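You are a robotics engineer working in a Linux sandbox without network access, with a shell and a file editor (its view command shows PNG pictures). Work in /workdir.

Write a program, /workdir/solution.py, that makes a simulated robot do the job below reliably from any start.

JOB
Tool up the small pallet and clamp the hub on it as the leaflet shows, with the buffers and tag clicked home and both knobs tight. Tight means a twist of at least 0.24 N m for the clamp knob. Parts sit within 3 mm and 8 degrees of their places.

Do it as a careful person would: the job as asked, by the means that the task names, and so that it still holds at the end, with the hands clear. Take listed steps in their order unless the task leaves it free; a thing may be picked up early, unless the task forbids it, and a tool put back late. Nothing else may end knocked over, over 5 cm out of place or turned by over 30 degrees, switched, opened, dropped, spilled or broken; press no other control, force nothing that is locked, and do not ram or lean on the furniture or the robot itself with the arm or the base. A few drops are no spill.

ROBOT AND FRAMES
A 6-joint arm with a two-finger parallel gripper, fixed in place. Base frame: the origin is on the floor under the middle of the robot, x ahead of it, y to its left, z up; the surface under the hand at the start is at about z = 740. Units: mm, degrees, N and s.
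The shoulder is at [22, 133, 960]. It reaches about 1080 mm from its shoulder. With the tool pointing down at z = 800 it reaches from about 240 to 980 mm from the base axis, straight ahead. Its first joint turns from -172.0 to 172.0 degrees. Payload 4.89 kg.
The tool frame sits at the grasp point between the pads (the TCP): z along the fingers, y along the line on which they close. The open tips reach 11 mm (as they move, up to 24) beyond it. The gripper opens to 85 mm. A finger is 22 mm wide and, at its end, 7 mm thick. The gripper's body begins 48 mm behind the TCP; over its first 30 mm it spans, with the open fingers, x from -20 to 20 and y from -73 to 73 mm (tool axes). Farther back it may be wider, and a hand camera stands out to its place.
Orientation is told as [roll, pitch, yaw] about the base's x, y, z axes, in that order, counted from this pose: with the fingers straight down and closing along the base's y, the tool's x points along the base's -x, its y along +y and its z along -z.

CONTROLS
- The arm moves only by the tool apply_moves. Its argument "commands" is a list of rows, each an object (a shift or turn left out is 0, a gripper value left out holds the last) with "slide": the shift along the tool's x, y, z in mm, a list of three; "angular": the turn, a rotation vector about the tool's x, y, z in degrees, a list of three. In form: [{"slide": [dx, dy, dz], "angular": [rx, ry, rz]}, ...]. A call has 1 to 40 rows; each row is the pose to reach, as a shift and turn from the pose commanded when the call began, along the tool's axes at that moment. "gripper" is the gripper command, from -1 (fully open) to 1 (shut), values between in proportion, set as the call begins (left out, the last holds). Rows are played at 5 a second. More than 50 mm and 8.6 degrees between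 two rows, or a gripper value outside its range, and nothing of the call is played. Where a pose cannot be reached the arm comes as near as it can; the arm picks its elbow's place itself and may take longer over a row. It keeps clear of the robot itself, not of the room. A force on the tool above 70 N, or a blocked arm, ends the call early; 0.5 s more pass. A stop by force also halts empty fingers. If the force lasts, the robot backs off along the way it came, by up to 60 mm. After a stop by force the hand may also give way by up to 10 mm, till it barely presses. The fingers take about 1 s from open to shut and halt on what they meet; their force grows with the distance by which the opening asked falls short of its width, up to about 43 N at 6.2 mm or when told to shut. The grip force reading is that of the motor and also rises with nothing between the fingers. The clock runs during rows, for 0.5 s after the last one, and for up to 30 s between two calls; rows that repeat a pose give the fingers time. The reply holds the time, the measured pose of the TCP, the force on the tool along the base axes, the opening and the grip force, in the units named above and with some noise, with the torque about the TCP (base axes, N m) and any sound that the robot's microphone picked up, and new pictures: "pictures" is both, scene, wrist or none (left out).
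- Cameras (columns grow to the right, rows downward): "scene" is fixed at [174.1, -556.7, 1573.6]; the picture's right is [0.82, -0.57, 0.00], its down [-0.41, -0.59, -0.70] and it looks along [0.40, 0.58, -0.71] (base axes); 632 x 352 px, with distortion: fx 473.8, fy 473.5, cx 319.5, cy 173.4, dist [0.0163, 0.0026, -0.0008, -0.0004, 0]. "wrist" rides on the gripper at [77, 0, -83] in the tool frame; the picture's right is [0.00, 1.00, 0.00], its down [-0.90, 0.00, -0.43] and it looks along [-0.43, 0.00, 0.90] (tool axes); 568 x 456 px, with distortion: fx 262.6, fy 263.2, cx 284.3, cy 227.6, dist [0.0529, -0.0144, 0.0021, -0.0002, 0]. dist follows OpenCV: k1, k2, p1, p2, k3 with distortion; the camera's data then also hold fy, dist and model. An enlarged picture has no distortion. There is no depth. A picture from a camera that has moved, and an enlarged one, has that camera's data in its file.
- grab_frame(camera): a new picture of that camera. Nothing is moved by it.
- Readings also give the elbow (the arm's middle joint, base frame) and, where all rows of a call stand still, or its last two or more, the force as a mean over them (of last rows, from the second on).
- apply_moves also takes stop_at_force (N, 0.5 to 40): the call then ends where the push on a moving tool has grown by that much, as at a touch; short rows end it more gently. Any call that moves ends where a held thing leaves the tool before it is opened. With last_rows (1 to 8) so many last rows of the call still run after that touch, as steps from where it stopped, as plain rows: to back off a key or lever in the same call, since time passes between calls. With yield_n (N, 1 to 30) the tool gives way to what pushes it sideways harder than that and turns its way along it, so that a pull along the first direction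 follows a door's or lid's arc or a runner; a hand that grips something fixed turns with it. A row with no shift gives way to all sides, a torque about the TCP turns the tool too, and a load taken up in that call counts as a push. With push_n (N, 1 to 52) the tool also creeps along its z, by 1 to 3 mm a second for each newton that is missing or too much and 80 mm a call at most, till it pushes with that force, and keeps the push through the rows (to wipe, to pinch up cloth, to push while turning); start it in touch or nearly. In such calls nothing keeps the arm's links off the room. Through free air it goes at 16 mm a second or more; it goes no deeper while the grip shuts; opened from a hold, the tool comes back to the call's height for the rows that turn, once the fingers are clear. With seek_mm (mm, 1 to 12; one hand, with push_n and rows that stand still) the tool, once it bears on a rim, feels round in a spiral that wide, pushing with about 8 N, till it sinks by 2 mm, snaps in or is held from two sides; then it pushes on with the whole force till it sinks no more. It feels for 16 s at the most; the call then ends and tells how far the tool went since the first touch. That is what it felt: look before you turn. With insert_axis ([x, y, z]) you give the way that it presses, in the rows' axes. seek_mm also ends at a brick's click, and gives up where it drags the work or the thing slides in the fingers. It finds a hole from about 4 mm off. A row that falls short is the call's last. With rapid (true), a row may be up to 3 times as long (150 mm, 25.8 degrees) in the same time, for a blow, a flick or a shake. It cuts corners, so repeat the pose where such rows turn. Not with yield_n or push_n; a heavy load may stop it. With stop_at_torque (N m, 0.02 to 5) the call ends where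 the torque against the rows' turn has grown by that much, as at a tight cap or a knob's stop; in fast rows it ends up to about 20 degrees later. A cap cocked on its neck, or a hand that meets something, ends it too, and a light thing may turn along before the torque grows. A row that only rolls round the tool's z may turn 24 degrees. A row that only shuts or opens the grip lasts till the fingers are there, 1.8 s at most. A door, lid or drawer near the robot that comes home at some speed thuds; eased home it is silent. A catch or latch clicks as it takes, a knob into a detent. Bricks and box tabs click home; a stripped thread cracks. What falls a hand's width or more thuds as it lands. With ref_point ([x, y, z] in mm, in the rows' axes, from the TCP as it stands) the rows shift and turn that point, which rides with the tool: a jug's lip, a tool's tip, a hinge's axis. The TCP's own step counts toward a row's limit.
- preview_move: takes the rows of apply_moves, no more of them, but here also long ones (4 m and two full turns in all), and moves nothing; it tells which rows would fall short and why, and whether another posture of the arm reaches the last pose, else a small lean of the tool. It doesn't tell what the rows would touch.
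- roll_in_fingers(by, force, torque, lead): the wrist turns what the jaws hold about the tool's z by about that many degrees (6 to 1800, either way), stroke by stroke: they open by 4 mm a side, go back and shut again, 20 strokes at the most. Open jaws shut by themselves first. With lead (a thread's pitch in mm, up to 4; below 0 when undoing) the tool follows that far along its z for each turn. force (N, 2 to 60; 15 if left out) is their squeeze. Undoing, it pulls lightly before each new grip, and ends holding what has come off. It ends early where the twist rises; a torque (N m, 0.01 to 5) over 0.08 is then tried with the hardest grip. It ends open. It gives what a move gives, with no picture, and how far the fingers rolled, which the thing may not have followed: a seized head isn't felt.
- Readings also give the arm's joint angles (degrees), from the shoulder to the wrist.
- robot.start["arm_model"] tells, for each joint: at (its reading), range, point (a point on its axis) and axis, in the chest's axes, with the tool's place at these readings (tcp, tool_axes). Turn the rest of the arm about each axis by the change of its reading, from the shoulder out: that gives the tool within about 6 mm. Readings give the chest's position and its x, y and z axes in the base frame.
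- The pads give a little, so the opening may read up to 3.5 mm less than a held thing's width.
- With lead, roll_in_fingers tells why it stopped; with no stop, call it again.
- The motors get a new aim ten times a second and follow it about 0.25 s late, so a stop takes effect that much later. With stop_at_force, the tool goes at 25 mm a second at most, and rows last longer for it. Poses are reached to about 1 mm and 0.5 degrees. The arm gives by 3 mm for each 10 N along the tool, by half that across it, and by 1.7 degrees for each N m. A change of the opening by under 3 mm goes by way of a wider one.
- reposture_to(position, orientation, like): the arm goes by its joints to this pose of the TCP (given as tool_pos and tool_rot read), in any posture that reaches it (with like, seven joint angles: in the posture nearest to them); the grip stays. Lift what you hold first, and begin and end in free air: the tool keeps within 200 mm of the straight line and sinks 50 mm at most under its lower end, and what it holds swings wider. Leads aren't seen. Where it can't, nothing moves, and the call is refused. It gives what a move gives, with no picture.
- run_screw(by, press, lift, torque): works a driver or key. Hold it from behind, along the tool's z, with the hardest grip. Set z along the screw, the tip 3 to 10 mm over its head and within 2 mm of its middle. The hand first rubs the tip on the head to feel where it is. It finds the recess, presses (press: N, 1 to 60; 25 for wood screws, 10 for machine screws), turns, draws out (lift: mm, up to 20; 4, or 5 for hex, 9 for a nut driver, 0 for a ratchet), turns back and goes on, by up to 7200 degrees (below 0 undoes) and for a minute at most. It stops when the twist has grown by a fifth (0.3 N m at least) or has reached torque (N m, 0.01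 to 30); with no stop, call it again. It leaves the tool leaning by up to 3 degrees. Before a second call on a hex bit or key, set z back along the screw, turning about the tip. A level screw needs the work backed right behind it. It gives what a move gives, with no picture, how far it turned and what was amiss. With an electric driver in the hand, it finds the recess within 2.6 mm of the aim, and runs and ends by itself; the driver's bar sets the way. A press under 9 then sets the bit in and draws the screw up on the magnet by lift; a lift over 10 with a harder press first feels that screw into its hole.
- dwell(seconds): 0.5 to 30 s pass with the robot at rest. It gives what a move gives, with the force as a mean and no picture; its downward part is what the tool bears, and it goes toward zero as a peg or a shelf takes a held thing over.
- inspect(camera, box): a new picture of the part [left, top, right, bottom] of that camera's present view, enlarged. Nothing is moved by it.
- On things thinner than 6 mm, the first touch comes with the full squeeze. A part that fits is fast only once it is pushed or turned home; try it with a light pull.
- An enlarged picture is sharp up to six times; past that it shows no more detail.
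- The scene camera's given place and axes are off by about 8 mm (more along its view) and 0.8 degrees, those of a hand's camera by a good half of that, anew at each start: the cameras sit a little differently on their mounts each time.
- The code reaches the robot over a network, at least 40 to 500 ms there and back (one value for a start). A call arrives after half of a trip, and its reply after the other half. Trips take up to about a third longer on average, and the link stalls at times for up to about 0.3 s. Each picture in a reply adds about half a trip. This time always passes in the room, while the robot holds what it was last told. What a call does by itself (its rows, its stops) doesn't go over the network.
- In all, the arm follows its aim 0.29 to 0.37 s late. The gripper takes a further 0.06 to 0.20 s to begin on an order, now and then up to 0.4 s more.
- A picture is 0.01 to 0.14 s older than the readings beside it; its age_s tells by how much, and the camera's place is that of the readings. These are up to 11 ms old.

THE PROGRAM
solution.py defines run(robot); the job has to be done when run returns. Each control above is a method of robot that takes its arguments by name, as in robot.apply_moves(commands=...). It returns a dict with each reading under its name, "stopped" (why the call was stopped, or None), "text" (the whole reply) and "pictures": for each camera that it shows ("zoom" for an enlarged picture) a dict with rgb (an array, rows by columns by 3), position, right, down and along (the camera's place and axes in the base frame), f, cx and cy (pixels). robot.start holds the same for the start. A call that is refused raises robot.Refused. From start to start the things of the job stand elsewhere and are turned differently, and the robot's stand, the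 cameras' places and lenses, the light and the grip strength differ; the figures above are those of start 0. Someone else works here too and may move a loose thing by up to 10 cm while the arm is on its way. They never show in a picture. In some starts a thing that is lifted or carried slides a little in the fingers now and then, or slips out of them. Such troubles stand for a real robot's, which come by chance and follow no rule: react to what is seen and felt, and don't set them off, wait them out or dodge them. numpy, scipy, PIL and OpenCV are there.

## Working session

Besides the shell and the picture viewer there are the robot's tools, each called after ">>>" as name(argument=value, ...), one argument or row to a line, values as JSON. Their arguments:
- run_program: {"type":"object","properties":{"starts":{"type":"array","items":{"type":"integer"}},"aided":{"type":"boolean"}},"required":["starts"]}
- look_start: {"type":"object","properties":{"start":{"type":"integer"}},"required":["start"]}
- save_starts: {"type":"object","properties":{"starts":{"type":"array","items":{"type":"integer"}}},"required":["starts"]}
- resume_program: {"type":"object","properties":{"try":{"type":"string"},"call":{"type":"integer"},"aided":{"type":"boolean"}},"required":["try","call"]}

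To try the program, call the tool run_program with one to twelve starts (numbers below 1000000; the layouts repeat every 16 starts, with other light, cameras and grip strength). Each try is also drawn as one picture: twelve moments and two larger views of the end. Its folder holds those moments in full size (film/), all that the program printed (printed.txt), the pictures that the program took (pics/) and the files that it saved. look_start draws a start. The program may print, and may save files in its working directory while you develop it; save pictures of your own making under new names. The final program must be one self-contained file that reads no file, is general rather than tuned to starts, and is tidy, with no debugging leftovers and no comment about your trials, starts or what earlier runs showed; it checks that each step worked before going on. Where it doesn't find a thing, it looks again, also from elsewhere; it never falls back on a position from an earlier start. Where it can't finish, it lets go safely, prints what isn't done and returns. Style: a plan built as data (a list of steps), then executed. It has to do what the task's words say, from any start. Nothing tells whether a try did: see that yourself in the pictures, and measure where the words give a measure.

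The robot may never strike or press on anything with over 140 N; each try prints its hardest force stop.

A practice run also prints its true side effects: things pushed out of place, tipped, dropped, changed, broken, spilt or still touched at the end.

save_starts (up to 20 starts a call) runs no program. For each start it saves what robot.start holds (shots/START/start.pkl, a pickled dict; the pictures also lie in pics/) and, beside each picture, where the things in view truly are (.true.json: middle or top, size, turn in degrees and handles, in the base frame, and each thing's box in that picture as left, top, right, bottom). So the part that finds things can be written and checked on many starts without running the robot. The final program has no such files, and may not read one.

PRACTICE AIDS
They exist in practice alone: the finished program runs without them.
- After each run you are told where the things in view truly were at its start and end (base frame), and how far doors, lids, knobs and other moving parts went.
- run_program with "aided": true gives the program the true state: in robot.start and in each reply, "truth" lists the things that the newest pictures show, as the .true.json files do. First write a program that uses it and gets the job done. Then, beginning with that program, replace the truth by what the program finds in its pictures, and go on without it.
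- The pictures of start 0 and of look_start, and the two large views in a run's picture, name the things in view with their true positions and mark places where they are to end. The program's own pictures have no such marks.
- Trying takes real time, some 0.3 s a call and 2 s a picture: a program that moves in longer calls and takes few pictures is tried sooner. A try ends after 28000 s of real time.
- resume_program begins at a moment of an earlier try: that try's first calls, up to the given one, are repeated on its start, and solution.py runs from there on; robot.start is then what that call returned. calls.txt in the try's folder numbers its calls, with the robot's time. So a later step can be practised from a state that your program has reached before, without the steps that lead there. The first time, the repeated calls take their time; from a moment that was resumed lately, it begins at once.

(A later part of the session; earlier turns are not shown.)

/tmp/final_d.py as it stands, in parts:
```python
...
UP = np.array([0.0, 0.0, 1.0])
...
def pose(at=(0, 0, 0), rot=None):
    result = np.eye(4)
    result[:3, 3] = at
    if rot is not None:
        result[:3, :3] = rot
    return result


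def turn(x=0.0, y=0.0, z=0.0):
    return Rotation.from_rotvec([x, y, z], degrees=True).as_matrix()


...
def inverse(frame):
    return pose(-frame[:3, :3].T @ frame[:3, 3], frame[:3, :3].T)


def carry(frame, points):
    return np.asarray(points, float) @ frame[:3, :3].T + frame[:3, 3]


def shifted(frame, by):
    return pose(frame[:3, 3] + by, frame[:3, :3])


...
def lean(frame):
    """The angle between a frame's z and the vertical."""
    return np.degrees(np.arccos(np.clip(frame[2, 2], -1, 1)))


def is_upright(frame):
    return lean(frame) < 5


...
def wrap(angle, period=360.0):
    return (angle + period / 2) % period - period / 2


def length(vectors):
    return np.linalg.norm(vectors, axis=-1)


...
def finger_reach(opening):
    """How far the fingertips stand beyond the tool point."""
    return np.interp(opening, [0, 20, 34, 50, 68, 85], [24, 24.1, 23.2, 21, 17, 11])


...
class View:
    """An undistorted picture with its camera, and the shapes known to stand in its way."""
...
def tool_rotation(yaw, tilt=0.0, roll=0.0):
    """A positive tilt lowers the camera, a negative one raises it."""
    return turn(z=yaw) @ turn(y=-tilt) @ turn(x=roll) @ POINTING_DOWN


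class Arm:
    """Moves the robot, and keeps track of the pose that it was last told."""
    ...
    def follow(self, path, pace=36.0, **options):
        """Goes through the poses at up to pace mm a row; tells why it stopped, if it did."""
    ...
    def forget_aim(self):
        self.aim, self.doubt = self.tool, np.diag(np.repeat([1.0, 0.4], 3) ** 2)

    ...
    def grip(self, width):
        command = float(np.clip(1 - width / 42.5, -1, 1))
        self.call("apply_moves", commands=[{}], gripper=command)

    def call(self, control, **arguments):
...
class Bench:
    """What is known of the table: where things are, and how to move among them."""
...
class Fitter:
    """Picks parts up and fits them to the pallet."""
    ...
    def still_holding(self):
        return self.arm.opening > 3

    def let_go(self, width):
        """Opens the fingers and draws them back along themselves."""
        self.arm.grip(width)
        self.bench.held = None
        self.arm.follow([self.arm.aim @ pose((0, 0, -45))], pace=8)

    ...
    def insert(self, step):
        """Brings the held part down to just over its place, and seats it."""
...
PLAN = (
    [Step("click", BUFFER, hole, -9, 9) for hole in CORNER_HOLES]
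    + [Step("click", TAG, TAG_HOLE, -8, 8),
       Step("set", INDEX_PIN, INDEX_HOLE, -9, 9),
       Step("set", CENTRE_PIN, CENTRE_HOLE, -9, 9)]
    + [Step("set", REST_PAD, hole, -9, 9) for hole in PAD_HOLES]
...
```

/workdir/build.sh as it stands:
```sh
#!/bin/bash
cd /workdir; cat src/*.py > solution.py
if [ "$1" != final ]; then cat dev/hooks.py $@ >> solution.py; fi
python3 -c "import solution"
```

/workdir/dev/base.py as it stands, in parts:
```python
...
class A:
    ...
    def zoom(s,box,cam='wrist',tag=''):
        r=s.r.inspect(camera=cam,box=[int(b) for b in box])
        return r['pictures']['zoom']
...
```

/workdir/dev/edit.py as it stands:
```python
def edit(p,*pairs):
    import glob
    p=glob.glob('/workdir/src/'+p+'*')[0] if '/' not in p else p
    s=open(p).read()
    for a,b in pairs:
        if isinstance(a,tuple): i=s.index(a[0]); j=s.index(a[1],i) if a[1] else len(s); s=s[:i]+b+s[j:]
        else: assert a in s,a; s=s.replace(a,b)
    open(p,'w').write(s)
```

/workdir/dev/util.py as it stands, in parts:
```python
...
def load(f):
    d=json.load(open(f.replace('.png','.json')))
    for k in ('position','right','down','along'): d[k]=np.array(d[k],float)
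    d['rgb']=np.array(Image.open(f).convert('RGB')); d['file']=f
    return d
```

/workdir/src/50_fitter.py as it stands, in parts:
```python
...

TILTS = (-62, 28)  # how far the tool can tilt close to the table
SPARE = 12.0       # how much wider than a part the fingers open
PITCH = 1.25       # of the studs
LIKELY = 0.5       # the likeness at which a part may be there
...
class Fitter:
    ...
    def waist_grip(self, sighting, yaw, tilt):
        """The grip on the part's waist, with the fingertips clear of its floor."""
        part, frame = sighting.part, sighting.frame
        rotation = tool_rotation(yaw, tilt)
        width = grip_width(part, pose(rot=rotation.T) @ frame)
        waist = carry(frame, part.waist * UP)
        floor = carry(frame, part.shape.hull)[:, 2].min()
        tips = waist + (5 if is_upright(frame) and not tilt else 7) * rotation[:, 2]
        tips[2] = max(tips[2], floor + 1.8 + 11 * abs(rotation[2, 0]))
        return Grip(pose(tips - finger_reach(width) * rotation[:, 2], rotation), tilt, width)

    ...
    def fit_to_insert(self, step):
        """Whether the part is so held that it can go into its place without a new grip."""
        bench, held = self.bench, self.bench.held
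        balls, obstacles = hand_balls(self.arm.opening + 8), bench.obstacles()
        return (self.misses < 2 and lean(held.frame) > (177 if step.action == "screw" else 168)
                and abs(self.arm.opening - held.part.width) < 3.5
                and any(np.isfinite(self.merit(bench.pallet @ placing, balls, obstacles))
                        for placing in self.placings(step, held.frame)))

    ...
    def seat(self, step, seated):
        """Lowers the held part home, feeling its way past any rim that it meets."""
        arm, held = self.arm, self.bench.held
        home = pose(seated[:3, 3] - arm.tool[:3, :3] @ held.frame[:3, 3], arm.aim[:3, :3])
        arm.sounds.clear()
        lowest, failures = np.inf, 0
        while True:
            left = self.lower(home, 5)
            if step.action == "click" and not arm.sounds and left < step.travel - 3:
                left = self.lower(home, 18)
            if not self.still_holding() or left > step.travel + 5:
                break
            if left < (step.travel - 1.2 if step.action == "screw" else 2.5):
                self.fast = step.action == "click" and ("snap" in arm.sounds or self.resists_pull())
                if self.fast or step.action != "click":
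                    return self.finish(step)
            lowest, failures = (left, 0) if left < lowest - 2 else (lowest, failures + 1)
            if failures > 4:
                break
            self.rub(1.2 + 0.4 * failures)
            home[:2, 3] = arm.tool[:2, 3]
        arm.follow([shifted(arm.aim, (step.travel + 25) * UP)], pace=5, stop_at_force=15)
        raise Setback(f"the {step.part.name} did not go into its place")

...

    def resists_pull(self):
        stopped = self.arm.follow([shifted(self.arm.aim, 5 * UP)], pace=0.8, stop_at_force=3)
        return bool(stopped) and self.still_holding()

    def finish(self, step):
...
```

```bash
cd /workdir && sed -n 125,172p src/10_shapes.py; grep -n "#22[0-6] " -A1 runs/016_start5/printed.txt | cut -c1-200; cat > /tmp/clicks.py <<'E'
# lists, for each fitted part, the calls between the last in-hand picture and the examining picture
import glob, json, numpy as np, sys, os, pickle
sys.path.insert(0,'/workdir')
exec(open('/tmp/final_d.py').read())
M={**pickle.load(open('/tmp/mounts0.pkl','rb')),**pickle.load(open('/tmp/mounts1.pkl','rb'))}
PAL={int(r.split('start')[1])%16:p for r,(m,p) in sorted(M.items())}
cam=pose((77,0,-83),Rotation.from_matrix(np.c_[[0,1,0],[-0.903,0,-0.429],[-0.429,0,0.903]]).as_matrix())
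YAW=dict(zip(range(16),(-90,-87,171,-45,-80,-90,-3,-12,91,-2,-90,-90,-90,-97,-124,-92)))
for r in sorted(glob.glob('/workdir/runs/0*')):
    if os.path.basename(r)[:3] not in sys.argv[1:]: continue
    n=int(r.split('start')[1])%16; T=pose(PAL[n][:3,3],turn(z=YAW[n]))
    calls=[l.split() for l in open(r+'/calls.txt') if l[0].isdigit()]
    ins=[i for i,c in enumerate(calls) if c[3]=='inspect']
    fs=sorted(glob.glob(r+'/pics/*zoom.png'),key=lambda f:int(os.path.basename(f).split('_')[0])); si=0; out=[]; prev=None
    for k,f in enumerate(fs):
        j=json.load(open(f[:-4]+'.json')); j['rgb']=np.zeros((456,568,3),np.uint8)
        tool=View(j,np.zeros(7),np.ones(3)).given@inverse(cam)
        if k>34 and si<17:
            st=PLAN[si]; loc=carry(inverse(tool),carry(T@st.place,st.part.shape.middle))
            if min(length(loc-[-20,0,105]),length(loc-[-30,0,150]))<10 and ins[k]-ins[k-1]>6:
                a,b=ins[k-1],ins[k]; d=np.diff([float(c[1]) for c in calls[a:b]]).round(1)
                tl=round(180-lean(prev))
                if si<5 and len(d)>7 or tl>3: out.append(f'{si} t{tl} #{calls[a+1][0]} {d[1:-4].tolist()}')
                si+=1
        prev=tool
    print(os.path.basename(r),si,' | '.join(out))
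E
python3 /tmp/clicks.py 028 029 030 031 032 033 034 037 038 039 041
```

```text
class Part:
    name: str
    shape: Shape
    colour: str
    width: float           # between the fingers
    waist: float           # the height at which it is held
    clarity: float         # the score that its edges reach in a good picture
    period: float = 0      # the turn after which it looks the same; 0 if it is round
    flats: float = 0       # the turn between the ways in which it can be held; 0 for any

    @property
    def rests(self):
        """The ways in which it can rest; a plain prism is the same either way up."""
        return [pose()] + [lie for lie in self.shape.lies
                           if len(self.shape.profile) or lean(lie) < 170]


BUFFER = Part("corner buffer", Shape(
    [(3.2, 0), (4, 1.2), (4, 9), (10.4, 9), (11, 9.8), (11, 23), (9, 27)],
    circles=[(3.9, 1.2), (10.9, 9.8), (10.95, 23), (9, 26.8)]), "yellow", 22, 17.5, 0.72)
TAG = Part("data tag", Shape(
    [(5, 0), (6, 1.2), (6, 8), (12.6, 8), (13, 8.5), (13, 20), (12, 21)],
    circles=[(5.9, 1.2), (12.9, 8.3), (12.95, 19.9), (9.2, 21), (8.2, 21), (6, 21), (5, 21)]),
    "green", 26, 16, 0.82)
CENTRE_PIN = Part("centre pin", Shape(
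    [(4, 0), (5, 1.5), (5, 9), (8.6, 9), (9.5, 10.3), (9.5, 38), (6, 46)],
    circles=[(4.9, 1.5), (9.4, 10.3), (9.5, 38), (6.1, 45.7), (5.9, 46)]), "grey", 19, 26, 0.52)
INDEX_PIN = Part("index pin", Shape(
    [(2.2, 0), (3, 1), (3, 9), (5.2, 9), (6, 10), (6, 22.4), (5.4, 23), (3.3, 23), (3.3, 31),
     (1.5, 36)], circles=[(2.9, 1), (5.95, 10), (5.95, 22.5), (1.5, 36)]), "red", 12, 17.5, 0.58)
REST_PAD = Part("rest pad", Shape(
    [(3.2, 0), (4, 1.2), (4, 9), (7.2, 9), (8, 9.8), (8, 23.7), (7, 25)],
    circles=[(3.9, 1.2), (7.95, 9.8), (7.95, 23.7), (7, 25)]), "brass", 16, 17.5, 0.68)
HEEL_POST = Part("heel post", Shape(
    [(4, 0), (5, 1.2), (5, 9), (7, 9), (8, 10), (8, 36.4), (7.6, 37), (3, 37), (3, 41), (1.5, 44)],
    circles=[(4.9, 1.2), (7.9, 10), (7.8, 36.8), (3, 37), (1.5, 44)]), "grey", 16, 26, 0.54)
HUB = Part("flanged hub", Shape(
    [(47.7, 0), (47.9, 12), (20, 12), (20, 32)],
    circles=[(47.7, 0), (47.8, 12), (19.9, 32), (10.1, 32, (0, 0), 1)]
    + [(4.1, 12, 35 * spoke[:2], 1) for spoke in compass(4)]), "grey", 40, 21, 0.85, period=90)
STRAP = Part("strap clamp", Shape(
    prism=(mirrored([(-36.8, 6), (-25, 11.9), (35, 11.9), (36.8, 10)]), 0, 12),
    circles=[(4.9, 12, (-7, 0), 1), (4, 12, (25, 0), 1)]),
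    "blue", 24, 7.5, 0.8, period=360, flats=90)
KNOB = Part("clamp knob", Shape(
    [(9, 0), (9, 12)], prism=(np.r_[16.9 * compass(12, 15), 15.3 * compass(12)][:, :2], 12, 26),
    circles=[(9, 0), (4.3, 0), (4.3, 26)]), "orange", 33, 18.5, 0.74, period=30, flats=30)

341:      #220 pic84
342-    inhand 0.6 [-1.77 -0.21 36.08] ax[-0.2  0.2] yaw-59.9 exp [-0.72 -0.06 35.96] ax[0.1 0.2] yaw-59.9
343:      #221 t489.6 apply 1 {'stop_at_force': 6} [778.8, 405.1, 782.3] [0.3, 0.2, 29.7] F [-0.6, 0.2, 0.3] Mz -0.02 o 22.0  
344:      #222 t491.4 apply 3 {'stop_at_force': 6} [778.8, 405.2, 782.3] [0.2, 0.1, 29.7] F [-4.0, 0.9, 6.5] Mz 0.0 o 22.0  
345-    lower left -1.0 xy [-0.67  0.3 ] []
346:      #223 t493.2 apply 4 {'stop_at_force': 18} [778.8, 405.2, 782.3] [0.1, 0.1, 29.6] F [-8.6, -3.3, 14.3] Mz -0.01 o 22.0  
347-    lower left -1.0 xy [-0.67  0.3 ] []
348:      #224 t495.8 apply 7 {'stop_at_force': 3} [778.8, 405.2, 782.3] [0.1, 0.0, 29.7] F [-3.7, 0.3, 3.2] Mz 0.01 o 22.0  
349:      #225 t497.9 apply 4 {'stop_at_force': 15} [780.0, 404.7, 793.1] [-0.1, -0.1, 29.7] F [-0.6, -0.1, -0.3] Mz 0.02 o 22.0  {'heard': 'pop'}
350:      #226 t499.2 apply 1 {'stop_at_force': 6} [779.1, 404.4, 794.5] [-0.1, -0.1, 29.7] F [0.0, -0.4, -0.2] Mz -0.01 o 22.0  
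351-      #227 t502.9 apply 13 {'stop_at_force': 6} [778.8, 405.1, 782.4] [0.0, 0.1, 29.7] F [-0.2, 1.1, -0.8] Mz -0.01 o 22.0 stopped in row 13: the force on the tool changed by as much as was asked;
028_start48000 17 
028_start48017 17 1 t1 #91 [2.3, 5.5, 2.4] | 6 t8 #203 [3.8]
028_start48034 17 2 t1 #114 [2.1, 5.6, 2.5]
028_start48051 17 0 t0 #69 [2.5, 5.5, 2.3] | 3 t8 #137 [3.4, 2.1, 1.1]
028_start48068 17 3 t1 #136 [2.6, 5.7, 2.5]
028_start48085 17 0 t0 #85 [2.0, 5.6, 2.6] | 11 t12 #360 [3.8]
029_start48102 17 0 t1 #69 [2.1, 5.7, 2.7] | 3 t0 #139 [2.2, 5.7, 2.5]
029_start48119 17 
029_start48136 17 3 t0 #135 [2.3, 5.5, 2.3]
029_start48153 17 
029_start48170 17 0 t0 #69 [2.0, 5.6, 2.7] | 1 t0 #93 [1.9, 5.5, 2.5]
030_start48187 17 0 t1 #69 [2.2, 5.5, 2.6] | 3 t0 #137 [2.1, 5.6, 2.4] | 4 t0 #161 [2.1, 5.5, 1.4, 5.5, 1.5, 5.5, 1.9] | 9 t7 #277 [3.9]
030_start48204 17 
030_start48221 17 
030_start48238 17 4 t0 #158 [2.0, 5.6, 2.3]
030_start48255 17 
031_start118455 17 
031_start254917 17 1 t0 #91 [2.5, 5.7, 2.6] | 4 t0 #159 [2.4, 5.6, 2.6]
031_start377290 17 
031_start582761 17 
031_start731203 17 1 t0 #115 [2.2, 5.6, 2.6] | 2 t9 #139 [3.9]
031_start849132 11 
031_start906638 17 1 t0 #91 [2.2, 5.6, 2.6]
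032_start268404 17 6 t4 #203 [3.7]
032_start415217 17 1 t1 #139 [2.1, 5.6, 2.5] | 6 t8 #251 [3.6]
032_start640000 17 0 t0 #122 [2.2, 5.6, 2.4]
032_start731203 17 0 t0 #69 [2.5, 5.7, 2.5] | 3 t9 #137 [3.9]
032_start771510 17 3 t0 #135 [2.6, 5.6, 2.3]
032_start93682 17 0 t0 #69 [2.6, 5.9, 2.7] | 1 t0 #94 [2.1, 5.9, 2.8]
033_start160807 17 4 t0 #191 [2.4, 5.6, 2.0]
033_start224009 17 3 t0 #137 [2.1, 5.5, 2.4] | 4 t0 #161 [2.1, 5.4, 2.2]
033_start500005 17 0 t0 #69 [2.4, 5.7, 2.6]
033_start712010 17 
033_start880008 17 
034_start344014 17 1 t1 #91 [2.2, 5.5, 2.3] | 4 t0 #209 [2.3, 5.4, 2.1]
034_start456012 17 
034_start608013 16 
034_start96011 17 9 t8 #268 [4.2]
034_start992015 17 2 t0 #113 [2.4, 5.8, 2.3]
037_start560000 17 0 t1 #69 [2.3, 5.6, 2.6] | 1 t0 #93 [2.3, 5.6, 2.6]
037_start560017 17 0 t0 #90 [2.1, 5.5, 2.6] | 1 t0 #114 [2.2, 5.5, 2.5] | 6 t8 #226 [3.9]
037_start560034 17 
037_start560051 17 2 t8 #113 [3.8]
037_start560068 17 
037_start560085 17 0 t0 #69 [2.5, 5.7, 2.8] | 10 t12 #292 [3.9]
038_start560102 17 4 t1 #158 [2.2, 5.6, 2.5]
038_start560119 17 
038_start560136 17 
038_start560153 17 
038_start560170 17 
039_start560187 17 4 t0 #157 [2.9, 5.7, 2.3] | 9 t8 #269 [4.0]
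039_start560204 17 
039_start560221 17 4 t1 #158 [2.2, 5.6, 2.2]
039_start560238 17 
039_start560255 17 1 t0 #91 [2.0, 5.6, 2.4] | 2 t1 #115 [2.6, 5.6, 2.6]
041_start560204 17 
041_start816000 17 
041_start816017 17 6 t8 #201 [3.9]
041_start816034 17 
041_start816051 17 3 t8 #135 [3.7, 2.4, 2.4, 5.7, 1.6, 2.4, 2.4] | 4 t0 #163 [2.7, 5.8, 2.0]
041_start816068 17 1 t1 #146 [2.5, 5.7, 2.5]
```

```bash
cd /workdir && cat > solution.py <<'E'
def run(robot):
    s = robot.start
    print(s["tool_pos"], s["tool_rot"], s["opening"], s.get("heard"), s["wrist_force"])
    for i in range(12):
        r = robot.apply_moves(commands=[{"slide": [0, 0, -0.5]}] * 5, pictures="none")
        print(r["tool_pos"], r["stopped"], r["wrist_force"], r.get("heard"))
    print(r["text"])
E
```

```text
(no output)
```

>>> resume_program(
  try="041_start816051",
  call=114,
  aided=true,
)

```text
start 816051: the program ran to its end; ended at 273 s after 12 calls; force stops 0; side effects: pt buffer2 is still touched; picture: runs/046_start816051/film.png
truly, at the start (base frame, mm): small pallet middle [578.0, 498.0, 773.0], turned -45.0 degrees; rest pad middle [543.0, 717.0, 752.0], turned -59.0 degrees; rest pad middle [370.0, 572.0, 752.0], turned 113.0 degrees; rest pad middle [232.0, 648.0, 752.0], turned -62.0 degrees; centre pin middle [289.0, 857.0, 763.0], turned 150.0 degrees; index pin middle [306.0, 409.0, 758.0], turned -2.0 degrees; heel post middle [756.0, 414.0, 762.0], turned 107.0 degrees; strap clamp middle [427.0, 425.0, 746.0], turned 172.0 degrees; heel post middle [730.0, 174.0, 762.0], turned 138.0 degrees; strap clamp middle [985.0, 310.0, 746.0], turned -39.0 degrees; flanged hub middle [405.0, 851.0, 756.0], turned -44.0 degrees; corner buffer middle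 [686.0, 558.0, 753.0], turned -92.0 degrees; corner buffer middle [866.0, 152.0, 753.0], turned -50.0 degrees; corner buffer middle [537.0, 186.0, 753.0], turned 48.0 degrees; corner buffer middle [909.0, 413.0, 753.0], turned 51.0 degrees; data tag middle [583.0, 316.0, 750.0], turned 4.0 degrees
truly, at the end (base frame, mm): small pallet middle [577.0, 498.0, 773.0], turned -45.0 degrees; rest pad middle [543.0, 717.0, 752.0], turned -59.0 degrees; rest pad middle [370.0, 572.0, 752.0], turned 113.0 degrees; rest pad middle [232.0, 648.0, 752.0], turned -62.0 degrees; centre pin middle [289.0, 857.0, 763.0], turned 150.0 degrees; index pin middle [306.0, 409.0, 758.0], turned -2.0 degrees; heel post middle [756.0, 414.0, 762.0], turned 107.0 degrees; strap clamp middle [427.0, 425.0, 746.0], turned 172.0 degrees; strap clamp middle [985.0, 310.0, 746.0], turned -39.0 degrees; flanged hub middle [405.0, 851.0, 756.0], turned -44.0 degrees; corner buffer middle [454.0, 525.0, 760.0], turned 22.0 degrees; corner buffer middle [700.0, 470.0, 765.0], turned -36.0 degrees; corner buffer middle [604.0, 375.0, 760.0], turned -28.0 degrees; corner buffer middle [909.0, 413.0, 753.0], turned 51.0 degrees; data tag middle [583.0, 316.0, 750.0], turned 4.0 degrees; clamp knob middle [225.0, 570.0, 753.0], turned 52.0 degrees
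[700.4, 470.8, 782.4] [-0.1, 0.0, 15.1] 22.1 snap [0.4, -0.6, 0.6]
[700.4, 470.8, 782.4] None [0.0, 0.5, -2.8] None
[700.4, 470.8, 782.4] None [-0.3, 0.6, -4.0] None
[700.3, 470.6, 782.4] None [2.8, 1.6, -6.1] None
[700.2, 470.6, 782.4] None [2.4, 0.6, -6.2] None
[700.5, 471.5, 785.8] None [0.9, -1.0, 0.7] pop
[700.1, 471.2, 785.4] None [0.4, -2.0, -0.5] None
[700.2, 471.2, 786.3] None [-0.1, -0.7, -0.2] None
[700.0, 471.2, 786.2] None [1.2, -1.4, 0.3] None
[700.1, 471.1, 787.6] None [0.1, 0.9, 0.4] None
[700.1, 471.1, 787.5] None [1.0, -1.3, -0.3] None
[700.0, 471.1, 788.3] None [0.0, 0.0, 0.2] None
[700.2, 470.0, 788.2] None [0.1, -0.4, 0.0] None
clock: 273.0
tool_pos: [700.2, 470.0, 788.2]
tool_rot: [0.0, 0.0, 15.0]
wrist_force: [0.1, -0.4, 0.0]
mean force: [-0.07, 0.24, -0.32]
moment: [0.02, -0.04, 0.01]
opening: 22.1
grasp_force: 42.7
joint angles: [26.6, 52.8, 0.0, 65.7, 118.5, 90.0, 11.5]
elbow: [358.6, 156.9, 1217.8]
joints allow a turn about the tool's z of: [160.0, -180.0]
chest position: [-0.1, 0.0, 960.0]
chest axes: [[1.0, 0.0, 0.0], [0.0, 1.0, 0.0], [0.0, 0.0, 1.0]]
```

```bash
cd /workdir && ./build.sh final && cmp solution.py /tmp/final_d.py && echo restored
```

```text
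restored
```

```bash
cd /workdir && python3 - <<'E'
exec(open('dev/edit.py').read())
edit('50',('''TILTS = (-62, 28)  # how far the tool can tilt close to the table
''','''TILTS = (-62, 28)  # how far the tool can tilt close to the table
SLIGHT = 12.0      # the tilt of the tool up to which it can put a part into its place
'''),
('''        tips = waist + (5 if is_upright(frame) and not tilt else 7) * rotation[:, 2]
        tips[2] = max(tips[2], floor + 1.8 + 11 * abs(rotation[2, 0]))
''','''        corner = 11 * abs(rotation[2, 0])
        depth = 5 - corner if is_upright(frame) and abs(tilt) <= SLIGHT else 7
        tips = waist + depth * rotation[:, 2]
        tips[2] = max(tips[2], floor + 1.8 + corner)
'''),
('''        return (self.misses < 2 and lean(held.frame) > (177 if step.action == "screw" else 168)
                and abs(self.arm.opening - held.part.width) < 3.5
''','''        corners = [(x, 0, finger_reach(self.arm.opening)) for x in (-11, 11)]
        tips_over_pallet = carry(inverse(held.frame), corners)[:, 2].min() + step.level
        return (self.misses < 2 and tips_over_pallet > 1
                and 180 - lean(held.frame) < (3 if step.action == "screw" else SLIGHT)
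                and abs(self.arm.opening - held.part.width) < 3.5
'''),
('''            if step.action == "click" and not arm.sounds and left < step.travel - 3:
''','''            if step.action == "click" and not self.has_clicked() and left < step.travel - 3:
'''),
('''                self.fast = step.action == "click" and ("snap" in arm.sounds or self.resists_pull())
''','''                self.fast = step.action == "click" and (self.has_clicked() or self.resists_pull())
'''),
('''    def resists_pull(self):
        stopped = self.arm.follow([shifted(self.arm.aim, 5 * UP)], pace=0.8, stop_at_force=3)
        return bool(stopped) and self.still_holding()
''','''    def has_clicked(self):
        return self.arm.sounds[-1:] == ["snap"]

    def resists_pull(self):
        """Draws the hand up little by little; tells if the part stays down under a steady pull."""
        arm, pull = self.arm, 0.0
        start, row = arm.tool[2, 3], {"slide": (0.4 * arm.tool[2, :3]).tolist()}
        for _ in range(25):
            arm.call("apply_moves", commands=[row] * 6)
            pull = -arm.reply.get("mean force", np.zeros(3))[2]
            if pull > 3.5 or arm.tool[2, 3] > start + 1:
                break
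        arm.forget_aim()
        return pull > 3.5 and arm.tool[2, 3] < start + 1
'''))
E
grep -n "sounds" src/*.py; ./build.sh final; awk 'length>100' solution.py; cat /tmp/x_sync.py; sed -n 80,100p dev/hooks.py
```

```text
src/30_arm.py:17:        self.sounds = []
src/30_arm.py:149:            self.sounds.append(str(self.reply["heard"]))
src/50_fitter.py:393:        arm.sounds.clear()
src/50_fitter.py:423:        return self.arm.sounds[-1:] == ["snap"]

def _run(robot):
    f,i=_load(_STATE,robot); f.arm.reply=robot.start; f.arm.forget_aim(); _go(f,i); f.withdraw()
    try: _run(_R(robot))
    except Exception: print('CRASH',_tb.format_exc())
    print('\n'*3+' '*2600+f"calls {_S['n']} pics {_S['pic']} cpu {_time.process_time():.0f} real {_time.time()-t:.0f}")
```

```bash
cd /workdir && cp solution.py /tmp/final_e.py && cat >> solution.py <<'E'


def run(robot):
    fitter = Fitter(Bench(robot, []))
    call = fitter.arm.call
    log = []
    def logged(*a, **k):
        r = call(*a, **k); log.append((fitter.arm.reply["tool_pos"][2], fitter.arm.reply.get("mean force", [0, 0, None])[2])); return r
    fitter.arm.call = logged
    print("resists:", fitter.resists_pull(), fitter.arm.sounds, log)
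    fitter.let_go(40)
    print(fitter.arm.sounds)
E
```

```text
(no output)
```

>>> resume_program(
  try="041_start816051",
  call=141,
)

```text
start 816051: the program crashed; ended at 308 s after 0 calls; force stops 0; side effects: pt pallet is still touched; pt buffer4 is still touched; picture: runs/047_start816051/film.png
truly, at the start (base frame, mm): small pallet middle [578.0, 498.0, 773.0], turned -45.0 degrees; rest pad middle [543.0, 717.0, 752.0], turned -59.0 degrees; rest pad middle [370.0, 572.0, 752.0], turned 113.0 degrees; rest pad middle [232.0, 648.0, 752.0], turned -62.0 degrees; centre pin middle [289.0, 857.0, 763.0], turned 150.0 degrees; index pin middle [306.0, 409.0, 758.0], turned -2.0 degrees; heel post middle [756.0, 414.0, 762.0], turned 107.0 degrees; strap clamp middle [427.0, 425.0, 746.0], turned 172.0 degrees; heel post middle [730.0, 174.0, 762.0], turned 138.0 degrees; strap clamp middle [985.0, 310.0, 746.0], turned -39.0 degrees; flanged hub middle [405.0, 851.0, 756.0], turned -44.0 degrees; corner buffer middle [686.0, 558.0, 753.0], turned -92.0 degrees; corner buffer middle [866.0, 152.0, 753.0], turned -50.0 degrees; corner buffer middle [537.0, 186.0, 753.0], turned 48.0 degrees; corner buffer middle [909.0, 413.0, 753.0], turned 51.0 degrees; data tag middle [583.0, 316.0, 750.0], turned 4.0 degrees
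truly, at the end (base frame, mm): small pallet middle [578.0, 498.0, 773.0], turned -45.0 degrees; rest pad middle [543.0, 717.0, 752.0], turned -59.0 degrees; rest pad middle [370.0, 572.0, 752.0], turned 113.0 degrees; rest pad middle [232.0, 648.0, 752.0], turned -62.0 degrees; centre pin middle [289.0, 857.0, 763.0], turned 150.0 degrees; index pin middle [306.0, 409.0, 758.0], turned -2.0 degrees; strap clamp middle [427.0, 425.0, 746.0], turned 172.0 degrees; heel post middle [730.0, 174.0, 762.0], turned 138.0 degrees; strap clamp middle [985.0, 310.0, 746.0], turned -39.0 degrees; flanged hub middle [405.0, 851.0, 756.0], turned -44.0 degrees; corner buffer middle [454.0, 525.0, 760.0], turned 22.0 degrees; corner buffer middle [551.0, 621.0, 760.0], turned 115.0 degrees; clamp knob middle [225.0, 570.0, 753.0], turned 52.0 degrees; clamp knob middle [782.0, 455.0, 753.0], turned 55.0 degrees; pin board middle [361.0, 700.0, 749.0], turned -45.0 degrees; pallet leaflet middle [793.0, 678.0, 873.0], turned -53.0 degrees
Traceback (most recent call last):
  File "solution.py", line 1845, in run
    fitter = Fitter(Bench(robot, []))
                    ~~~~~^^^^^^^^^^^
  File "solution.py", line 906, in __init__
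    self.lens = robot.start["pictures"]["wrist"]
                ~~~~~~~~~~~~~~~~~~~~~~~^^^^^^^^^
KeyError: 'wrist'
```

>>> resume_program(
  try="041_start816051",
  call=114,
)

```text
start 816051: the program crashed; ended at 250 s after 0 calls; force stops 0; side effects: pt buffer2 is still touched; picture: runs/048_start816051/film.png
truly, at the start (base frame, mm): small pallet middle [578.0, 498.0, 773.0], turned -45.0 degrees; rest pad middle [543.0, 717.0, 752.0], turned -59.0 degrees; rest pad middle [370.0, 572.0, 752.0], turned 113.0 degrees; rest pad middle [232.0, 648.0, 752.0], turned -62.0 degrees; centre pin middle [289.0, 857.0, 763.0], turned 150.0 degrees; index pin middle [306.0, 409.0, 758.0], turned -2.0 degrees; heel post middle [756.0, 414.0, 762.0], turned 107.0 degrees; strap clamp middle [427.0, 425.0, 746.0], turned 172.0 degrees; heel post middle [730.0, 174.0, 762.0], turned 138.0 degrees; strap clamp middle [985.0, 310.0, 746.0], turned -39.0 degrees; flanged hub middle [405.0, 851.0, 756.0], turned -44.0 degrees; corner buffer middle [686.0, 558.0, 753.0], turned -92.0 degrees; corner buffer middle [866.0, 152.0, 753.0], turned -50.0 degrees; corner buffer middle [537.0, 186.0, 753.0], turned 48.0 degrees; corner buffer middle [909.0, 413.0, 753.0], turned 51.0 degrees; data tag middle [583.0, 316.0, 750.0], turned 4.0 degrees
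truly, at the end (base frame, mm): small pallet middle [578.0, 498.0, 773.0], turned -45.0 degrees; rest pad middle [543.0, 717.0, 752.0], turned -59.0 degrees; rest pad middle [370.0, 572.0, 752.0], turned 113.0 degrees; rest pad middle [232.0, 648.0, 752.0], turned -62.0 degrees; centre pin middle [289.0, 857.0, 763.0], turned 150.0 degrees; index pin middle [306.0, 409.0, 758.0], turned -2.0 degrees; heel post middle [756.0, 414.0, 762.0], turned 107.0 degrees; strap clamp middle [427.0, 425.0, 746.0], turned 172.0 degrees; strap clamp middle [985.0, 310.0, 746.0], turned -39.0 degrees; flanged hub middle [405.0, 851.0, 756.0], turned -44.0 degrees; corner buffer middle [455.0, 525.0, 760.0], turned 22.0 degrees; corner buffer middle [701.0, 471.0, 760.0], turned -36.0 degrees; corner buffer middle [604.0, 375.0, 760.0], turned -28.0 degrees; corner buffer middle [909.0, 413.0, 753.0], turned 51.0 degrees; data tag middle [583.0, 316.0, 750.0], turned 4.0 degrees; clamp knob middle [225.0, 570.0, 753.0], turned 52.0 degrees
Traceback (most recent call last):
  File "solution.py", line 1845, in run
    fitter = Fitter(Bench(robot, []))
                    ~~~~~^^^^^^^^^^^
  File "solution.py", line 906, in __init__
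    self.lens = robot.start["pictures"]["wrist"]
                ~~~~~~~~~~~~~~~~~~~~~~~^^^^^^^^^
KeyError: 'wrist'
```

>>> resume_program(
  try="041_start816051",
  call=166,
)

```text
start 816051: the program crashed; ended at 359 s after 0 calls; force stops 0; side effects: pt tag is still touched; picture: runs/049_start816051/film.png
truly, at the start (base frame, mm): small pallet middle [578.0, 498.0, 773.0], turned -45.0 degrees; rest pad middle [543.0, 717.0, 752.0], turned -59.0 degrees; rest pad middle [370.0, 572.0, 752.0], turned 113.0 degrees; rest pad middle [232.0, 648.0, 752.0], turned -62.0 degrees; centre pin middle [289.0, 857.0, 763.0], turned 150.0 degrees; index pin middle [306.0, 409.0, 758.0], turned -2.0 degrees; heel post middle [756.0, 414.0, 762.0], turned 107.0 degrees; strap clamp middle [427.0, 425.0, 746.0], turned 172.0 degrees; heel post middle [730.0, 174.0, 762.0], turned 138.0 degrees; strap clamp middle [985.0, 310.0, 746.0], turned -39.0 degrees; flanged hub middle [405.0, 851.0, 756.0], turned -44.0 degrees; corner buffer middle [686.0, 558.0, 753.0], turned -92.0 degrees; corner buffer middle [866.0, 152.0, 753.0], turned -50.0 degrees; corner buffer middle [537.0, 186.0, 753.0], turned 48.0 degrees; corner buffer middle [909.0, 413.0, 753.0], turned 51.0 degrees; data tag middle [583.0, 316.0, 750.0], turned 4.0 degrees
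truly, at the end (base frame, mm): small pallet middle [578.0, 498.0, 773.0], turned -45.0 degrees; rest pad middle [543.0, 717.0, 752.0], turned -59.0 degrees; rest pad middle [370.0, 572.0, 752.0], turned 113.0 degrees; rest pad middle [232.0, 648.0, 752.0], turned -62.0 degrees; centre pin middle [289.0, 857.0, 763.0], turned 150.0 degrees; index pin middle [306.0, 409.0, 758.0], turned -2.0 degrees; heel post middle [756.0, 414.0, 762.0], turned 107.0 degrees; strap clamp middle [427.0, 425.0, 746.0], turned 172.0 degrees; heel post middle [730.0, 174.0, 762.0], turned 138.0 degrees; strap clamp middle [985.0, 310.0, 746.0], turned -39.0 degrees; flanged hub middle [405.0, 851.0, 756.0], turned -44.0 degrees; corner buffer middle [454.0, 524.0, 760.0], turned 22.0 degrees; corner buffer middle [701.0, 471.0, 760.0], turned -35.0 degrees; corner buffer middle [551.0, 620.0, 761.0], turned 116.0 degrees; data tag middle [491.0, 491.0, 759.0], turned 29.0 degrees; clamp knob middle [225.0, 570.0, 753.0], turned 52.0 degrees
Traceback (most recent call last):
  File "solution.py", line 1845, in run
    fitter = Fitter(Bench(robot, []))
                    ~~~~~^^^^^^^^^^^
  File "solution.py", line 906, in __init__
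    self.lens = robot.start["pictures"]["wrist"]
                ~~~~~~~~~~~~~~~~~~~~~~~^^^^^^^^^
KeyError: 'wrist'
```

```bash
cd /workdir && ./build.sh final && cmp solution.py /tmp/final_e.py && echo restored
```

```text
restored
```

```bash
cd /workdir && cat >> solution.py <<'E'


def run(robot):
    import types
    arm = Arm.__new__(Arm); arm.robot, arm.reply, arm.sounds = robot, robot.start, []; arm.forget_aim()
    fitter = Fitter(types.SimpleNamespace(arm=arm))
    call = arm.call
    log = []
    def logged(*a, **k):
        r = call(*a, **k); log.append((arm.reply["tool_pos"][2], arm.reply.get("mean force", [0, 0, None])[2])); return r
    arm.call = logged
    print("resists:", fitter.resists_pull(), arm.sounds, log)
    fitter.let_go(40)
    print(arm.sounds)
E
```

```text
(no output)
```

>>> resume_program(
  try="041_start816051",
  call=141,
)

```text
start 816051: the program ran to its end; ended at 361 s after 25 calls; force stops 0; side effects: none; picture: runs/050_start816051/film.png
truly, at the start (base frame, mm): small pallet middle [578.0, 498.0, 773.0], turned -45.0 degrees; rest pad middle [543.0, 717.0, 752.0], turned -59.0 degrees; rest pad middle [370.0, 572.0, 752.0], turned 113.0 degrees; rest pad middle [232.0, 648.0, 752.0], turned -62.0 degrees; centre pin middle [289.0, 857.0, 763.0], turned 150.0 degrees; index pin middle [306.0, 409.0, 758.0], turned -2.0 degrees; heel post middle [756.0, 414.0, 762.0], turned 107.0 degrees; strap clamp middle [427.0, 425.0, 746.0], turned 172.0 degrees; heel post middle [730.0, 174.0, 762.0], turned 138.0 degrees; strap clamp middle [985.0, 310.0, 746.0], turned -39.0 degrees; flanged hub middle [405.0, 851.0, 756.0], turned -44.0 degrees; corner buffer middle [686.0, 558.0, 753.0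], turned -92.0 degrees; corner buffer middle [866.0, 152.0, 753.0], turned -50.0 degrees; corner buffer middle [537.0, 186.0, 753.0], turned 48.0 degrees; corner buffer middle [909.0, 413.0, 753.0], turned 51.0 degrees; data tag middle [583.0, 316.0, 750.0], turned 4.0 degrees
truly, at the end (base frame, mm): small pallet middle [578.0, 498.0, 773.0], turned -45.0 degrees; rest pad middle [543.0, 717.0, 752.0], turned -59.0 degrees; rest pad middle [370.0, 572.0, 752.0], turned 113.0 degrees; rest pad middle [232.0, 648.0, 752.0], turned -62.0 degrees; centre pin middle [289.0, 857.0, 763.0], turned 150.0 degrees; index pin middle [306.0, 409.0, 758.0], turned -2.0 degrees; strap clamp middle [427.0, 425.0, 746.0], turned 172.0 degrees; heel post middle [730.0, 174.0, 762.0], turned 138.0 degrees; strap clamp middle [985.0, 310.0, 746.0], turned -39.0 degrees; flanged hub middle [405.0, 851.0, 756.0], turned -44.0 degrees; corner buffer middle [455.0, 525.0, 760.0], turned 22.0 degrees; corner buffer middle [551.0, 621.0, 761.0], turned 114.0 degrees; clamp knob middle [225.0, 570.0, 753.0], turned 52.0 degrees; clamp knob middle [782.0, 455.0, 753.0], turned 55.0 degrees; pin board middle [361.0, 700.0, 749.0], turned -45.0 degrees; pallet leaflet middle [793.0, 678.0, 873.0], turned -53.0 degrees
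resists: False [] [(781.2, 13.55), (781.2, 11.86), (781.2, 11.9), (781.2, 11.97), (781.3, 10.17), (781.3, 9.91), (781.3, 10.32), (781.3, 8.35), (781.3, 8.22), (781.3, 8.07), (781.3, 6.13), (781.3, 6.19), (781.3, 6.29), (781.3, 4.18), (781.3, 4.34), (781.3, 2.51), (781.3, 2.38), (781.3, 0.8), (782.1, 0.74), (782.1, 2.03), (782.2, 0.36), (782.2, -0.13), (783.2, -0.06)]
[]
```

>>> resume_program(
  try="041_start816051",
  call=114,
)

```text
start 816051: the program ran to its end; ended at 263 s after 6 calls; force stops 0; side effects: none; picture: runs/051_start816051/film.png
truly, at the start (base frame, mm): small pallet middle [578.0, 498.0, 773.0], turned -45.0 degrees; rest pad middle [543.0, 717.0, 752.0], turned -59.0 degrees; rest pad middle [370.0, 572.0, 752.0], turned 113.0 degrees; rest pad middle [232.0, 648.0, 752.0], turned -62.0 degrees; centre pin middle [289.0, 857.0, 763.0], turned 150.0 degrees; index pin middle [306.0, 409.0, 758.0], turned -2.0 degrees; heel post middle [756.0, 414.0, 762.0], turned 107.0 degrees; strap clamp middle [427.0, 425.0, 746.0], turned 172.0 degrees; heel post middle [730.0, 174.0, 762.0], turned 138.0 degrees; strap clamp middle [985.0, 310.0, 746.0], turned -39.0 degrees; flanged hub middle [405.0, 851.0, 756.0], turned -44.0 degrees; corner buffer middle [686.0, 558.0, 753.0], turned -92.0 degrees; corner buffer middle [866.0, 152.0, 753.0], turned -50.0 degrees; corner buffer middle [537.0, 186.0, 753.0], turned 48.0 degrees; corner buffer middle [909.0, 413.0, 753.0], turned 51.0 degrees; data tag middle [583.0, 316.0, 750.0], turned 4.0 degrees
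truly, at the end (base frame, mm): small pallet middle [578.0, 498.0, 773.0], turned -45.0 degrees; rest pad middle [543.0, 717.0, 752.0], turned -59.0 degrees; rest pad middle [370.0, 572.0, 752.0], turned 113.0 degrees; rest pad middle [232.0, 648.0, 752.0], turned -62.0 degrees; centre pin middle [289.0, 857.0, 763.0], turned 150.0 degrees; index pin middle [306.0, 409.0, 758.0], turned -2.0 degrees; heel post middle [756.0, 414.0, 762.0], turned 107.0 degrees; strap clamp middle [427.0, 425.0, 746.0], turned 172.0 degrees; strap clamp middle [985.0, 310.0, 746.0], turned -39.0 degrees; flanged hub middle [405.0, 851.0, 756.0], turned -44.0 degrees; corner buffer middle [455.0, 525.0, 760.0], turned 22.0 degrees; corner buffer middle [701.0, 471.0, 760.0], turned -36.0 degrees; corner buffer middle [604.0, 375.0, 760.0], turned -28.0 degrees; corner buffer middle [909.0, 413.0, 753.0], turned 51.0 degrees; data tag middle [583.0, 316.0, 750.0], turned 4.0 degrees; clamp knob middle [225.0, 570.0, 753.0], turned 52.0 degrees
resists: True [] [(782.4, -0.13), (782.4, -2.63), (782.4, -3.2), (782.4, -5.76)]
[]
```

>>> resume_program(
  try="041_start816051",
  call=166,
)

```text
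start 816051: the program ran to its end; ended at 370 s after 5 calls; force stops 0; side effects: none; picture: runs/052_start816051/film.png
truly, at the start (base frame, mm): small pallet middle [578.0, 498.0, 773.0], turned -45.0 degrees; rest pad middle [543.0, 717.0, 752.0], turned -59.0 degrees; rest pad middle [370.0, 572.0, 752.0], turned 113.0 degrees; rest pad middle [232.0, 648.0, 752.0], turned -62.0 degrees; centre pin middle [289.0, 857.0, 763.0], turned 150.0 degrees; index pin middle [306.0, 409.0, 758.0], turned -2.0 degrees; heel post middle [756.0, 414.0, 762.0], turned 107.0 degrees; strap clamp middle [427.0, 425.0, 746.0], turned 172.0 degrees; heel post middle [730.0, 174.0, 762.0], turned 138.0 degrees; strap clamp middle [985.0, 310.0, 746.0], turned -39.0 degrees; flanged hub middle [405.0, 851.0, 756.0], turned -44.0 degrees; corner buffer middle [686.0, 558.0, 753.0], turned -92.0 degrees; corner buffer middle [866.0, 152.0, 753.0], turned -50.0 degrees; corner buffer middle [537.0, 186.0, 753.0], turned 48.0 degrees; corner buffer middle [909.0, 413.0, 753.0], turned 51.0 degrees; data tag middle [583.0, 316.0, 750.0], turned 4.0 degrees
truly, at the end (base frame, mm): small pallet middle [578.0, 498.0, 773.0], turned -45.0 degrees; rest pad middle [543.0, 717.0, 752.0], turned -59.0 degrees; rest pad middle [370.0, 572.0, 752.0], turned 113.0 degrees; rest pad middle [232.0, 648.0, 752.0], turned -62.0 degrees; centre pin middle [289.0, 857.0, 763.0], turned 150.0 degrees; index pin middle [306.0, 409.0, 758.0], turned -2.0 degrees; heel post middle [756.0, 414.0, 762.0], turned 107.0 degrees; strap clamp middle [427.0, 425.0, 746.0], turned 172.0 degrees; heel post middle [730.0, 174.0, 762.0], turned 138.0 degrees; strap clamp middle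 [985.0, 310.0, 746.0], turned -39.0 degrees; flanged hub middle [405.0, 851.0, 756.0], turned -44.0 degrees; corner buffer middle [454.0, 524.0, 760.0], turned 22.0 degrees; corner buffer middle [701.0, 471.0, 760.0], turned -35.0 degrees; corner buffer middle [605.0, 375.0, 760.0], turned -27.0 degrees; corner buffer middle [551.0, 620.0, 761.0], turned 116.0 degrees; data tag middle [491.0, 490.0, 759.0], turned 29.0 degrees
resists: True [] [(783.4, -2.27), (783.4, -2.46), (783.4, -5.24)]
[]
```

```bash
cd /workdir && ./build.sh final && cmp solution.py /tmp/final_e.py && echo restored
```

```text
restored
```

```bash
cd /workdir && cat > /tmp/x_knob.py <<'E'


def run(robot):
    arm = Arm.__new__(Arm); arm.robot, arm.reply, arm.sounds = robot, robot.start, []; arm.forget_aim()
    def knobs():
        return [t for c in ("wrist",) for t in robot.grab_frame(camera=c)["truth"] if t["name"] == "clamp knob"]
    yaw0 = arm.reply["tool_rot"][2]
    for at in KN:
        arm.follow([pose((*at, 920), tool_rotation(yaw0))])
        near = lambda: min(knobs(), key=lambda t: length(np.subtract(t["centre"][:2], at)))
        k = near(); yaw = yaw0 + wrap(k["yaw"] + OFF - yaw0, 30)
        arm.grip(46)
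        arm.follow([pose((*k["centre"][:2], z), tool_rotation(yaw)) for z in (900, 833)], pace=8)
        arm.grip(0)
        log = [(arm.opening, near()["yaw"])]
        for i in range(22):
            arm.call("apply_moves", commands=[{"angular": [0, 0, 1.0]}] * 3)
            m = np.mean([arm.reply["moment"][2]] + [robot.dwell(seconds=0.5)["moment"][2] for _ in range(3)])
            log.append((round(float(m), 2), near()["yaw"]))
            if m > 0.5 or abs(wrap(log[-1][1] - log[0][1])) > 5: break
        print(k["yaw"], log, arm.opening, arm.sounds)
        arm.forget_aim(); arm.grip(46); arm.follow([shifted(arm.aim, 80 * UP)], pace=8)
E
cat /tmp/x_knob.py >> solution.py; echo "KN=[(709,236),(709,364)]; OFF=0" >> solution.py; tail -1 runs/037_start560085/calls.txt
```

```text
564 1420.8 s apply_moves
```

>>> resume_program(
  try="037_start560085",
  call=564,
  aided=true,
)

```text
start 560085: the program crashed; ended at 1424 s after 2 calls; force stops 0; side effects: none; picture: runs/053_start560085/film.png
truly, at the start (base frame, mm): small pallet middle [710.0, 300.0, 773.0], turned -90.0 degrees; rest pad middle [479.0, 332.0, 752.0], turned 178.0 degrees; rest pad middle [554.0, 280.0, 752.0], turned -71.0 degrees; rest pad middle [651.0, 476.0, 752.0], turned -130.0 degrees; centre pin middle [803.0, 487.0, 763.0], turned 77.0 degrees; index pin middle [489.0, 297.0, 758.0], turned -21.0 degrees; heel post middle [506.0, 80.0, 762.0], turned -146.0 degrees; strap clamp middle [448.0, 532.0, 746.0], turned -72.0 degrees; heel post middle [930.0, 63.0, 762.0], turned -61.0 degrees; strap clamp middle [500.0, 167.0, 746.0], turned -41.0 degrees; flanged hub middle [835.0, 706.0, 756.0], turned -83.0 degrees; corner buffer middle [720.0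, -161.0, 753.0], turned -152.0 degrees; corner buffer middle [559.0, 347.0, 753.0], turned 4.0 degrees; corner buffer middle [516.0, -31.0, 753.0], turned -177.0 degrees; corner buffer middle [833.0, 244.0, 753.0], turned -60.0 degrees; data tag middle [765.0, 131.0, 750.0], turned -142.0 degrees
truly, at the end (base frame, mm): small pallet middle [709.0, 300.0, 773.0], turned -90.0 degrees; centre pin middle [709.0, 300.0, 769.0], turned 66.0 degrees; index pin middle [674.0, 300.0, 764.0], turned -90.0 degrees; heel post middle [708.0, 204.0, 768.0], turned 144.0 degrees; strap clamp middle [709.0, 230.0, 789.0], turned -91.0 degrees; strap clamp middle [709.0, 372.0, 789.0], turned 92.0 degrees; flanged hub middle [710.0, 300.0, 787.0], turned -1.0 degrees; corner buffer middle [777.0, 406.0, 760.0], turned -92.0 degrees; corner buffer middle [777.0, 194.0, 760.0], turned -26.0 degrees; corner buffer middle [641.0, 194.0, 760.0], turned 104.0 degrees; corner buffer middle [641.0, 406.0, 760.0], turned 19.0 degrees; data tag middle [643.0, 356.0, 759.0], turned 17.0 degrees; clamp knob middle [709.0, 236.0, 808.0], turned 93.0 degrees; clamp knob middle [709.0, 364.0, 808.0], turned 154.0 degrees; pallet leaflet middle [963.0, 304.0, 873.0], turned -90.0 degrees; buffer board middle [700.0, 10.0, 749.0], turned -90.0 degrees
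Traceback (most recent call last):
  File "solution.py", line 1852, in run
    k = near(); yaw = yaw0 + wrap(k["yaw"] + OFF - yaw0, 30)
  File "solution.py", line 1851, in <lambda>
    near = lambda: min(knobs(), key=lambda t: length(np.subtract(t["centre"][:2], at)))
                   ~~~^^^^^^^^^^^^^^^^^^^^^^^^^^^^^^^^^^^^^^^^^^^^^^^^^^^^^^^^^^^^^^^^^
ValueError: min() iterable argument is empty
```

```bash
cd /workdir && ./build.sh final && cmp solution.py /tmp/final_e.py && echo restored
```

```text
restored
```

```bash
cd /workdir && cat > /tmp/x_knob.py <<'E'


def run(robot):
    arm = Arm.__new__(Arm); arm.robot, arm.reply, arm.sounds = robot, robot.start, []; arm.forget_aim()
    yaw0 = arm.reply["tool_rot"][2]
    for *at, kyaw in KN:
        def near():
            for get in (lambda: robot.inspect(camera="wrist", box=[234, 130, 334, 330]), lambda: robot.grab_frame(camera="scene")):
                for t in get().get("truth") or []:
                    if t["name"] == "clamp knob" and length(np.subtract(t["centre"][:2], at)) < 10: return t["yaw"]
        arm.follow([pose((*at, 920), tool_rotation(yaw0))])
        yaw = yaw0 + wrap(kyaw - yaw0, 30)
        arm.grip(46)
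        arm.follow([pose((*at, z), tool_rotation(yaw)) for z in (900, 833)], pace=8)
        arm.grip(0)
        log = [(arm.opening, near())]
        for i in range(14):
            arm.call("apply_moves", commands=[{"angular": [0, 0, 1.0]}] * 3)
            m = np.mean([arm.reply["moment"][2]] + [robot.dwell(seconds=0.5)["moment"][2] for _ in range(3)])
            log.append((round(float(m), 2), near(), round(arm.reply["tool_rot"][2] - yaw, 1)))
            if m > 0.45: break
        print(kyaw, log, arm.opening, arm.sounds)
        arm.forget_aim(); arm.grip(46); arm.follow([shifted(arm.aim, 80 * UP)], pace=8)
E
cat /tmp/x_knob.py >> solution.py; echo "KN=[(709,236,93),(709,364,154)]" >> solution.py
```

```text
(no output)
```

>>> resume_program(
  try="037_start560085",
  call=564,
  aided=true,
)

```text
start 560085: the program ran to its end; ended at 1616 s after 154 calls; force stops 0; side effects: none; picture: runs/054_start560085/film.png
truly, at the start (base frame, mm): small pallet middle [710.0, 300.0, 773.0], turned -90.0 degrees; rest pad middle [479.0, 332.0, 752.0], turned 178.0 degrees; rest pad middle [554.0, 280.0, 752.0], turned -71.0 degrees; rest pad middle [651.0, 476.0, 752.0], turned -130.0 degrees; centre pin middle [803.0, 487.0, 763.0], turned 77.0 degrees; index pin middle [489.0, 297.0, 758.0], turned -21.0 degrees; heel post middle [506.0, 80.0, 762.0], turned -146.0 degrees; strap clamp middle [448.0, 532.0, 746.0], turned -72.0 degrees; heel post middle [930.0, 63.0, 762.0], turned -61.0 degrees; strap clamp middle [500.0, 167.0, 746.0], turned -41.0 degrees; flanged hub middle [835.0, 706.0, 756.0], turned -83.0 degrees; corner buffer middle [720.0, -161.0, 753.0], turned -152.0 degrees; corner buffer middle [559.0, 347.0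, 753.0], turned 4.0 degrees; corner buffer middle [516.0, -31.0, 753.0], turned -177.0 degrees; corner buffer middle [833.0, 244.0, 753.0], turned -60.0 degrees; data tag middle [765.0, 131.0, 750.0], turned -142.0 degrees
truly, at the end (base frame, mm): small pallet middle [709.0, 300.0, 773.0], turned -90.0 degrees; centre pin middle [709.0, 299.0, 769.0], turned 64.0 degrees; index pin middle [674.0, 300.0, 764.0], turned -90.0 degrees; heel post middle [709.0, 204.0, 768.0], turned 145.0 degrees; strap clamp middle [709.0, 230.0, 789.0], turned -91.0 degrees; heel post middle [709.0, 396.0, 768.0], turned 62.0 degrees; strap clamp middle [709.0, 372.0, 789.0], turned 92.0 degrees; flanged hub middle [710.0, 299.0, 787.0], turned -1.0 degrees; corner buffer middle [777.0, 406.0, 760.0], turned -92.0 degrees; corner buffer middle [777.0, 194.0, 760.0], turned -26.0 degrees; corner buffer middle [641.0, 194.0, 760.0], turned 104.0 degrees; corner buffer middle [641.0, 406.0, 760.0], turned 19.0 degrees; data tag middle [643.0, 356.0, 759.0], turned 17.0 degrees; clamp knob middle [709.0, 236.0, 808.0], turned 93.0 degrees; clamp knob middle [709.0, 364.0, 808.0], turned 155.0 degrees; pallet leaflet middle [963.0, 304.0, 873.0], turned -90.0 degrees
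93 [(34.3, 93.0), (0.12, 93.0, -0.6), (0.11, 93.0, -1.6), (0.09, 93.0, -2.6), (0.11, 92.0, -3.5), (0.09, 92.0, -4.6), (0.08, 92.0, -5.5), (0.07, 92.0, -6.7), (0.08, 92.0, -7.7), (0.02, 92.0, -8.7), (0.04, 92.0, -9.8), (-0.04, 92.0, -10.9), (-0.02, 93.0, -12.0), (0.01, 93.0, -12.8), (0.1, 92.0, -13.7)] 33.2 []
154 [(34.0, 154.0), (0.06, 154.0, -0.8), (0.05, 154.0, -1.8), (0.04, 154.0, -2.9), (0.02, 154.0, -4.0), (0.0, 154.0, -5.0), (-0.01, 154.0, -6.1), (-0.03, 154.0, -6.7), (-0.04, 154.0, -7.9), (-0.02, 155.0, -9.0), (-0.07, 155.0, -10.3), (-0.04, 155.0, -10.9), (0.02, 155.0, -12.0), (0.11, 155.0, -12.8), (0.17, 155.0, -13.7)] 33.0 []
```

```bash
cd /workdir && ./build.sh final && cmp solution.py /tmp/final_e.py && echo restored
```

```text
restored
```

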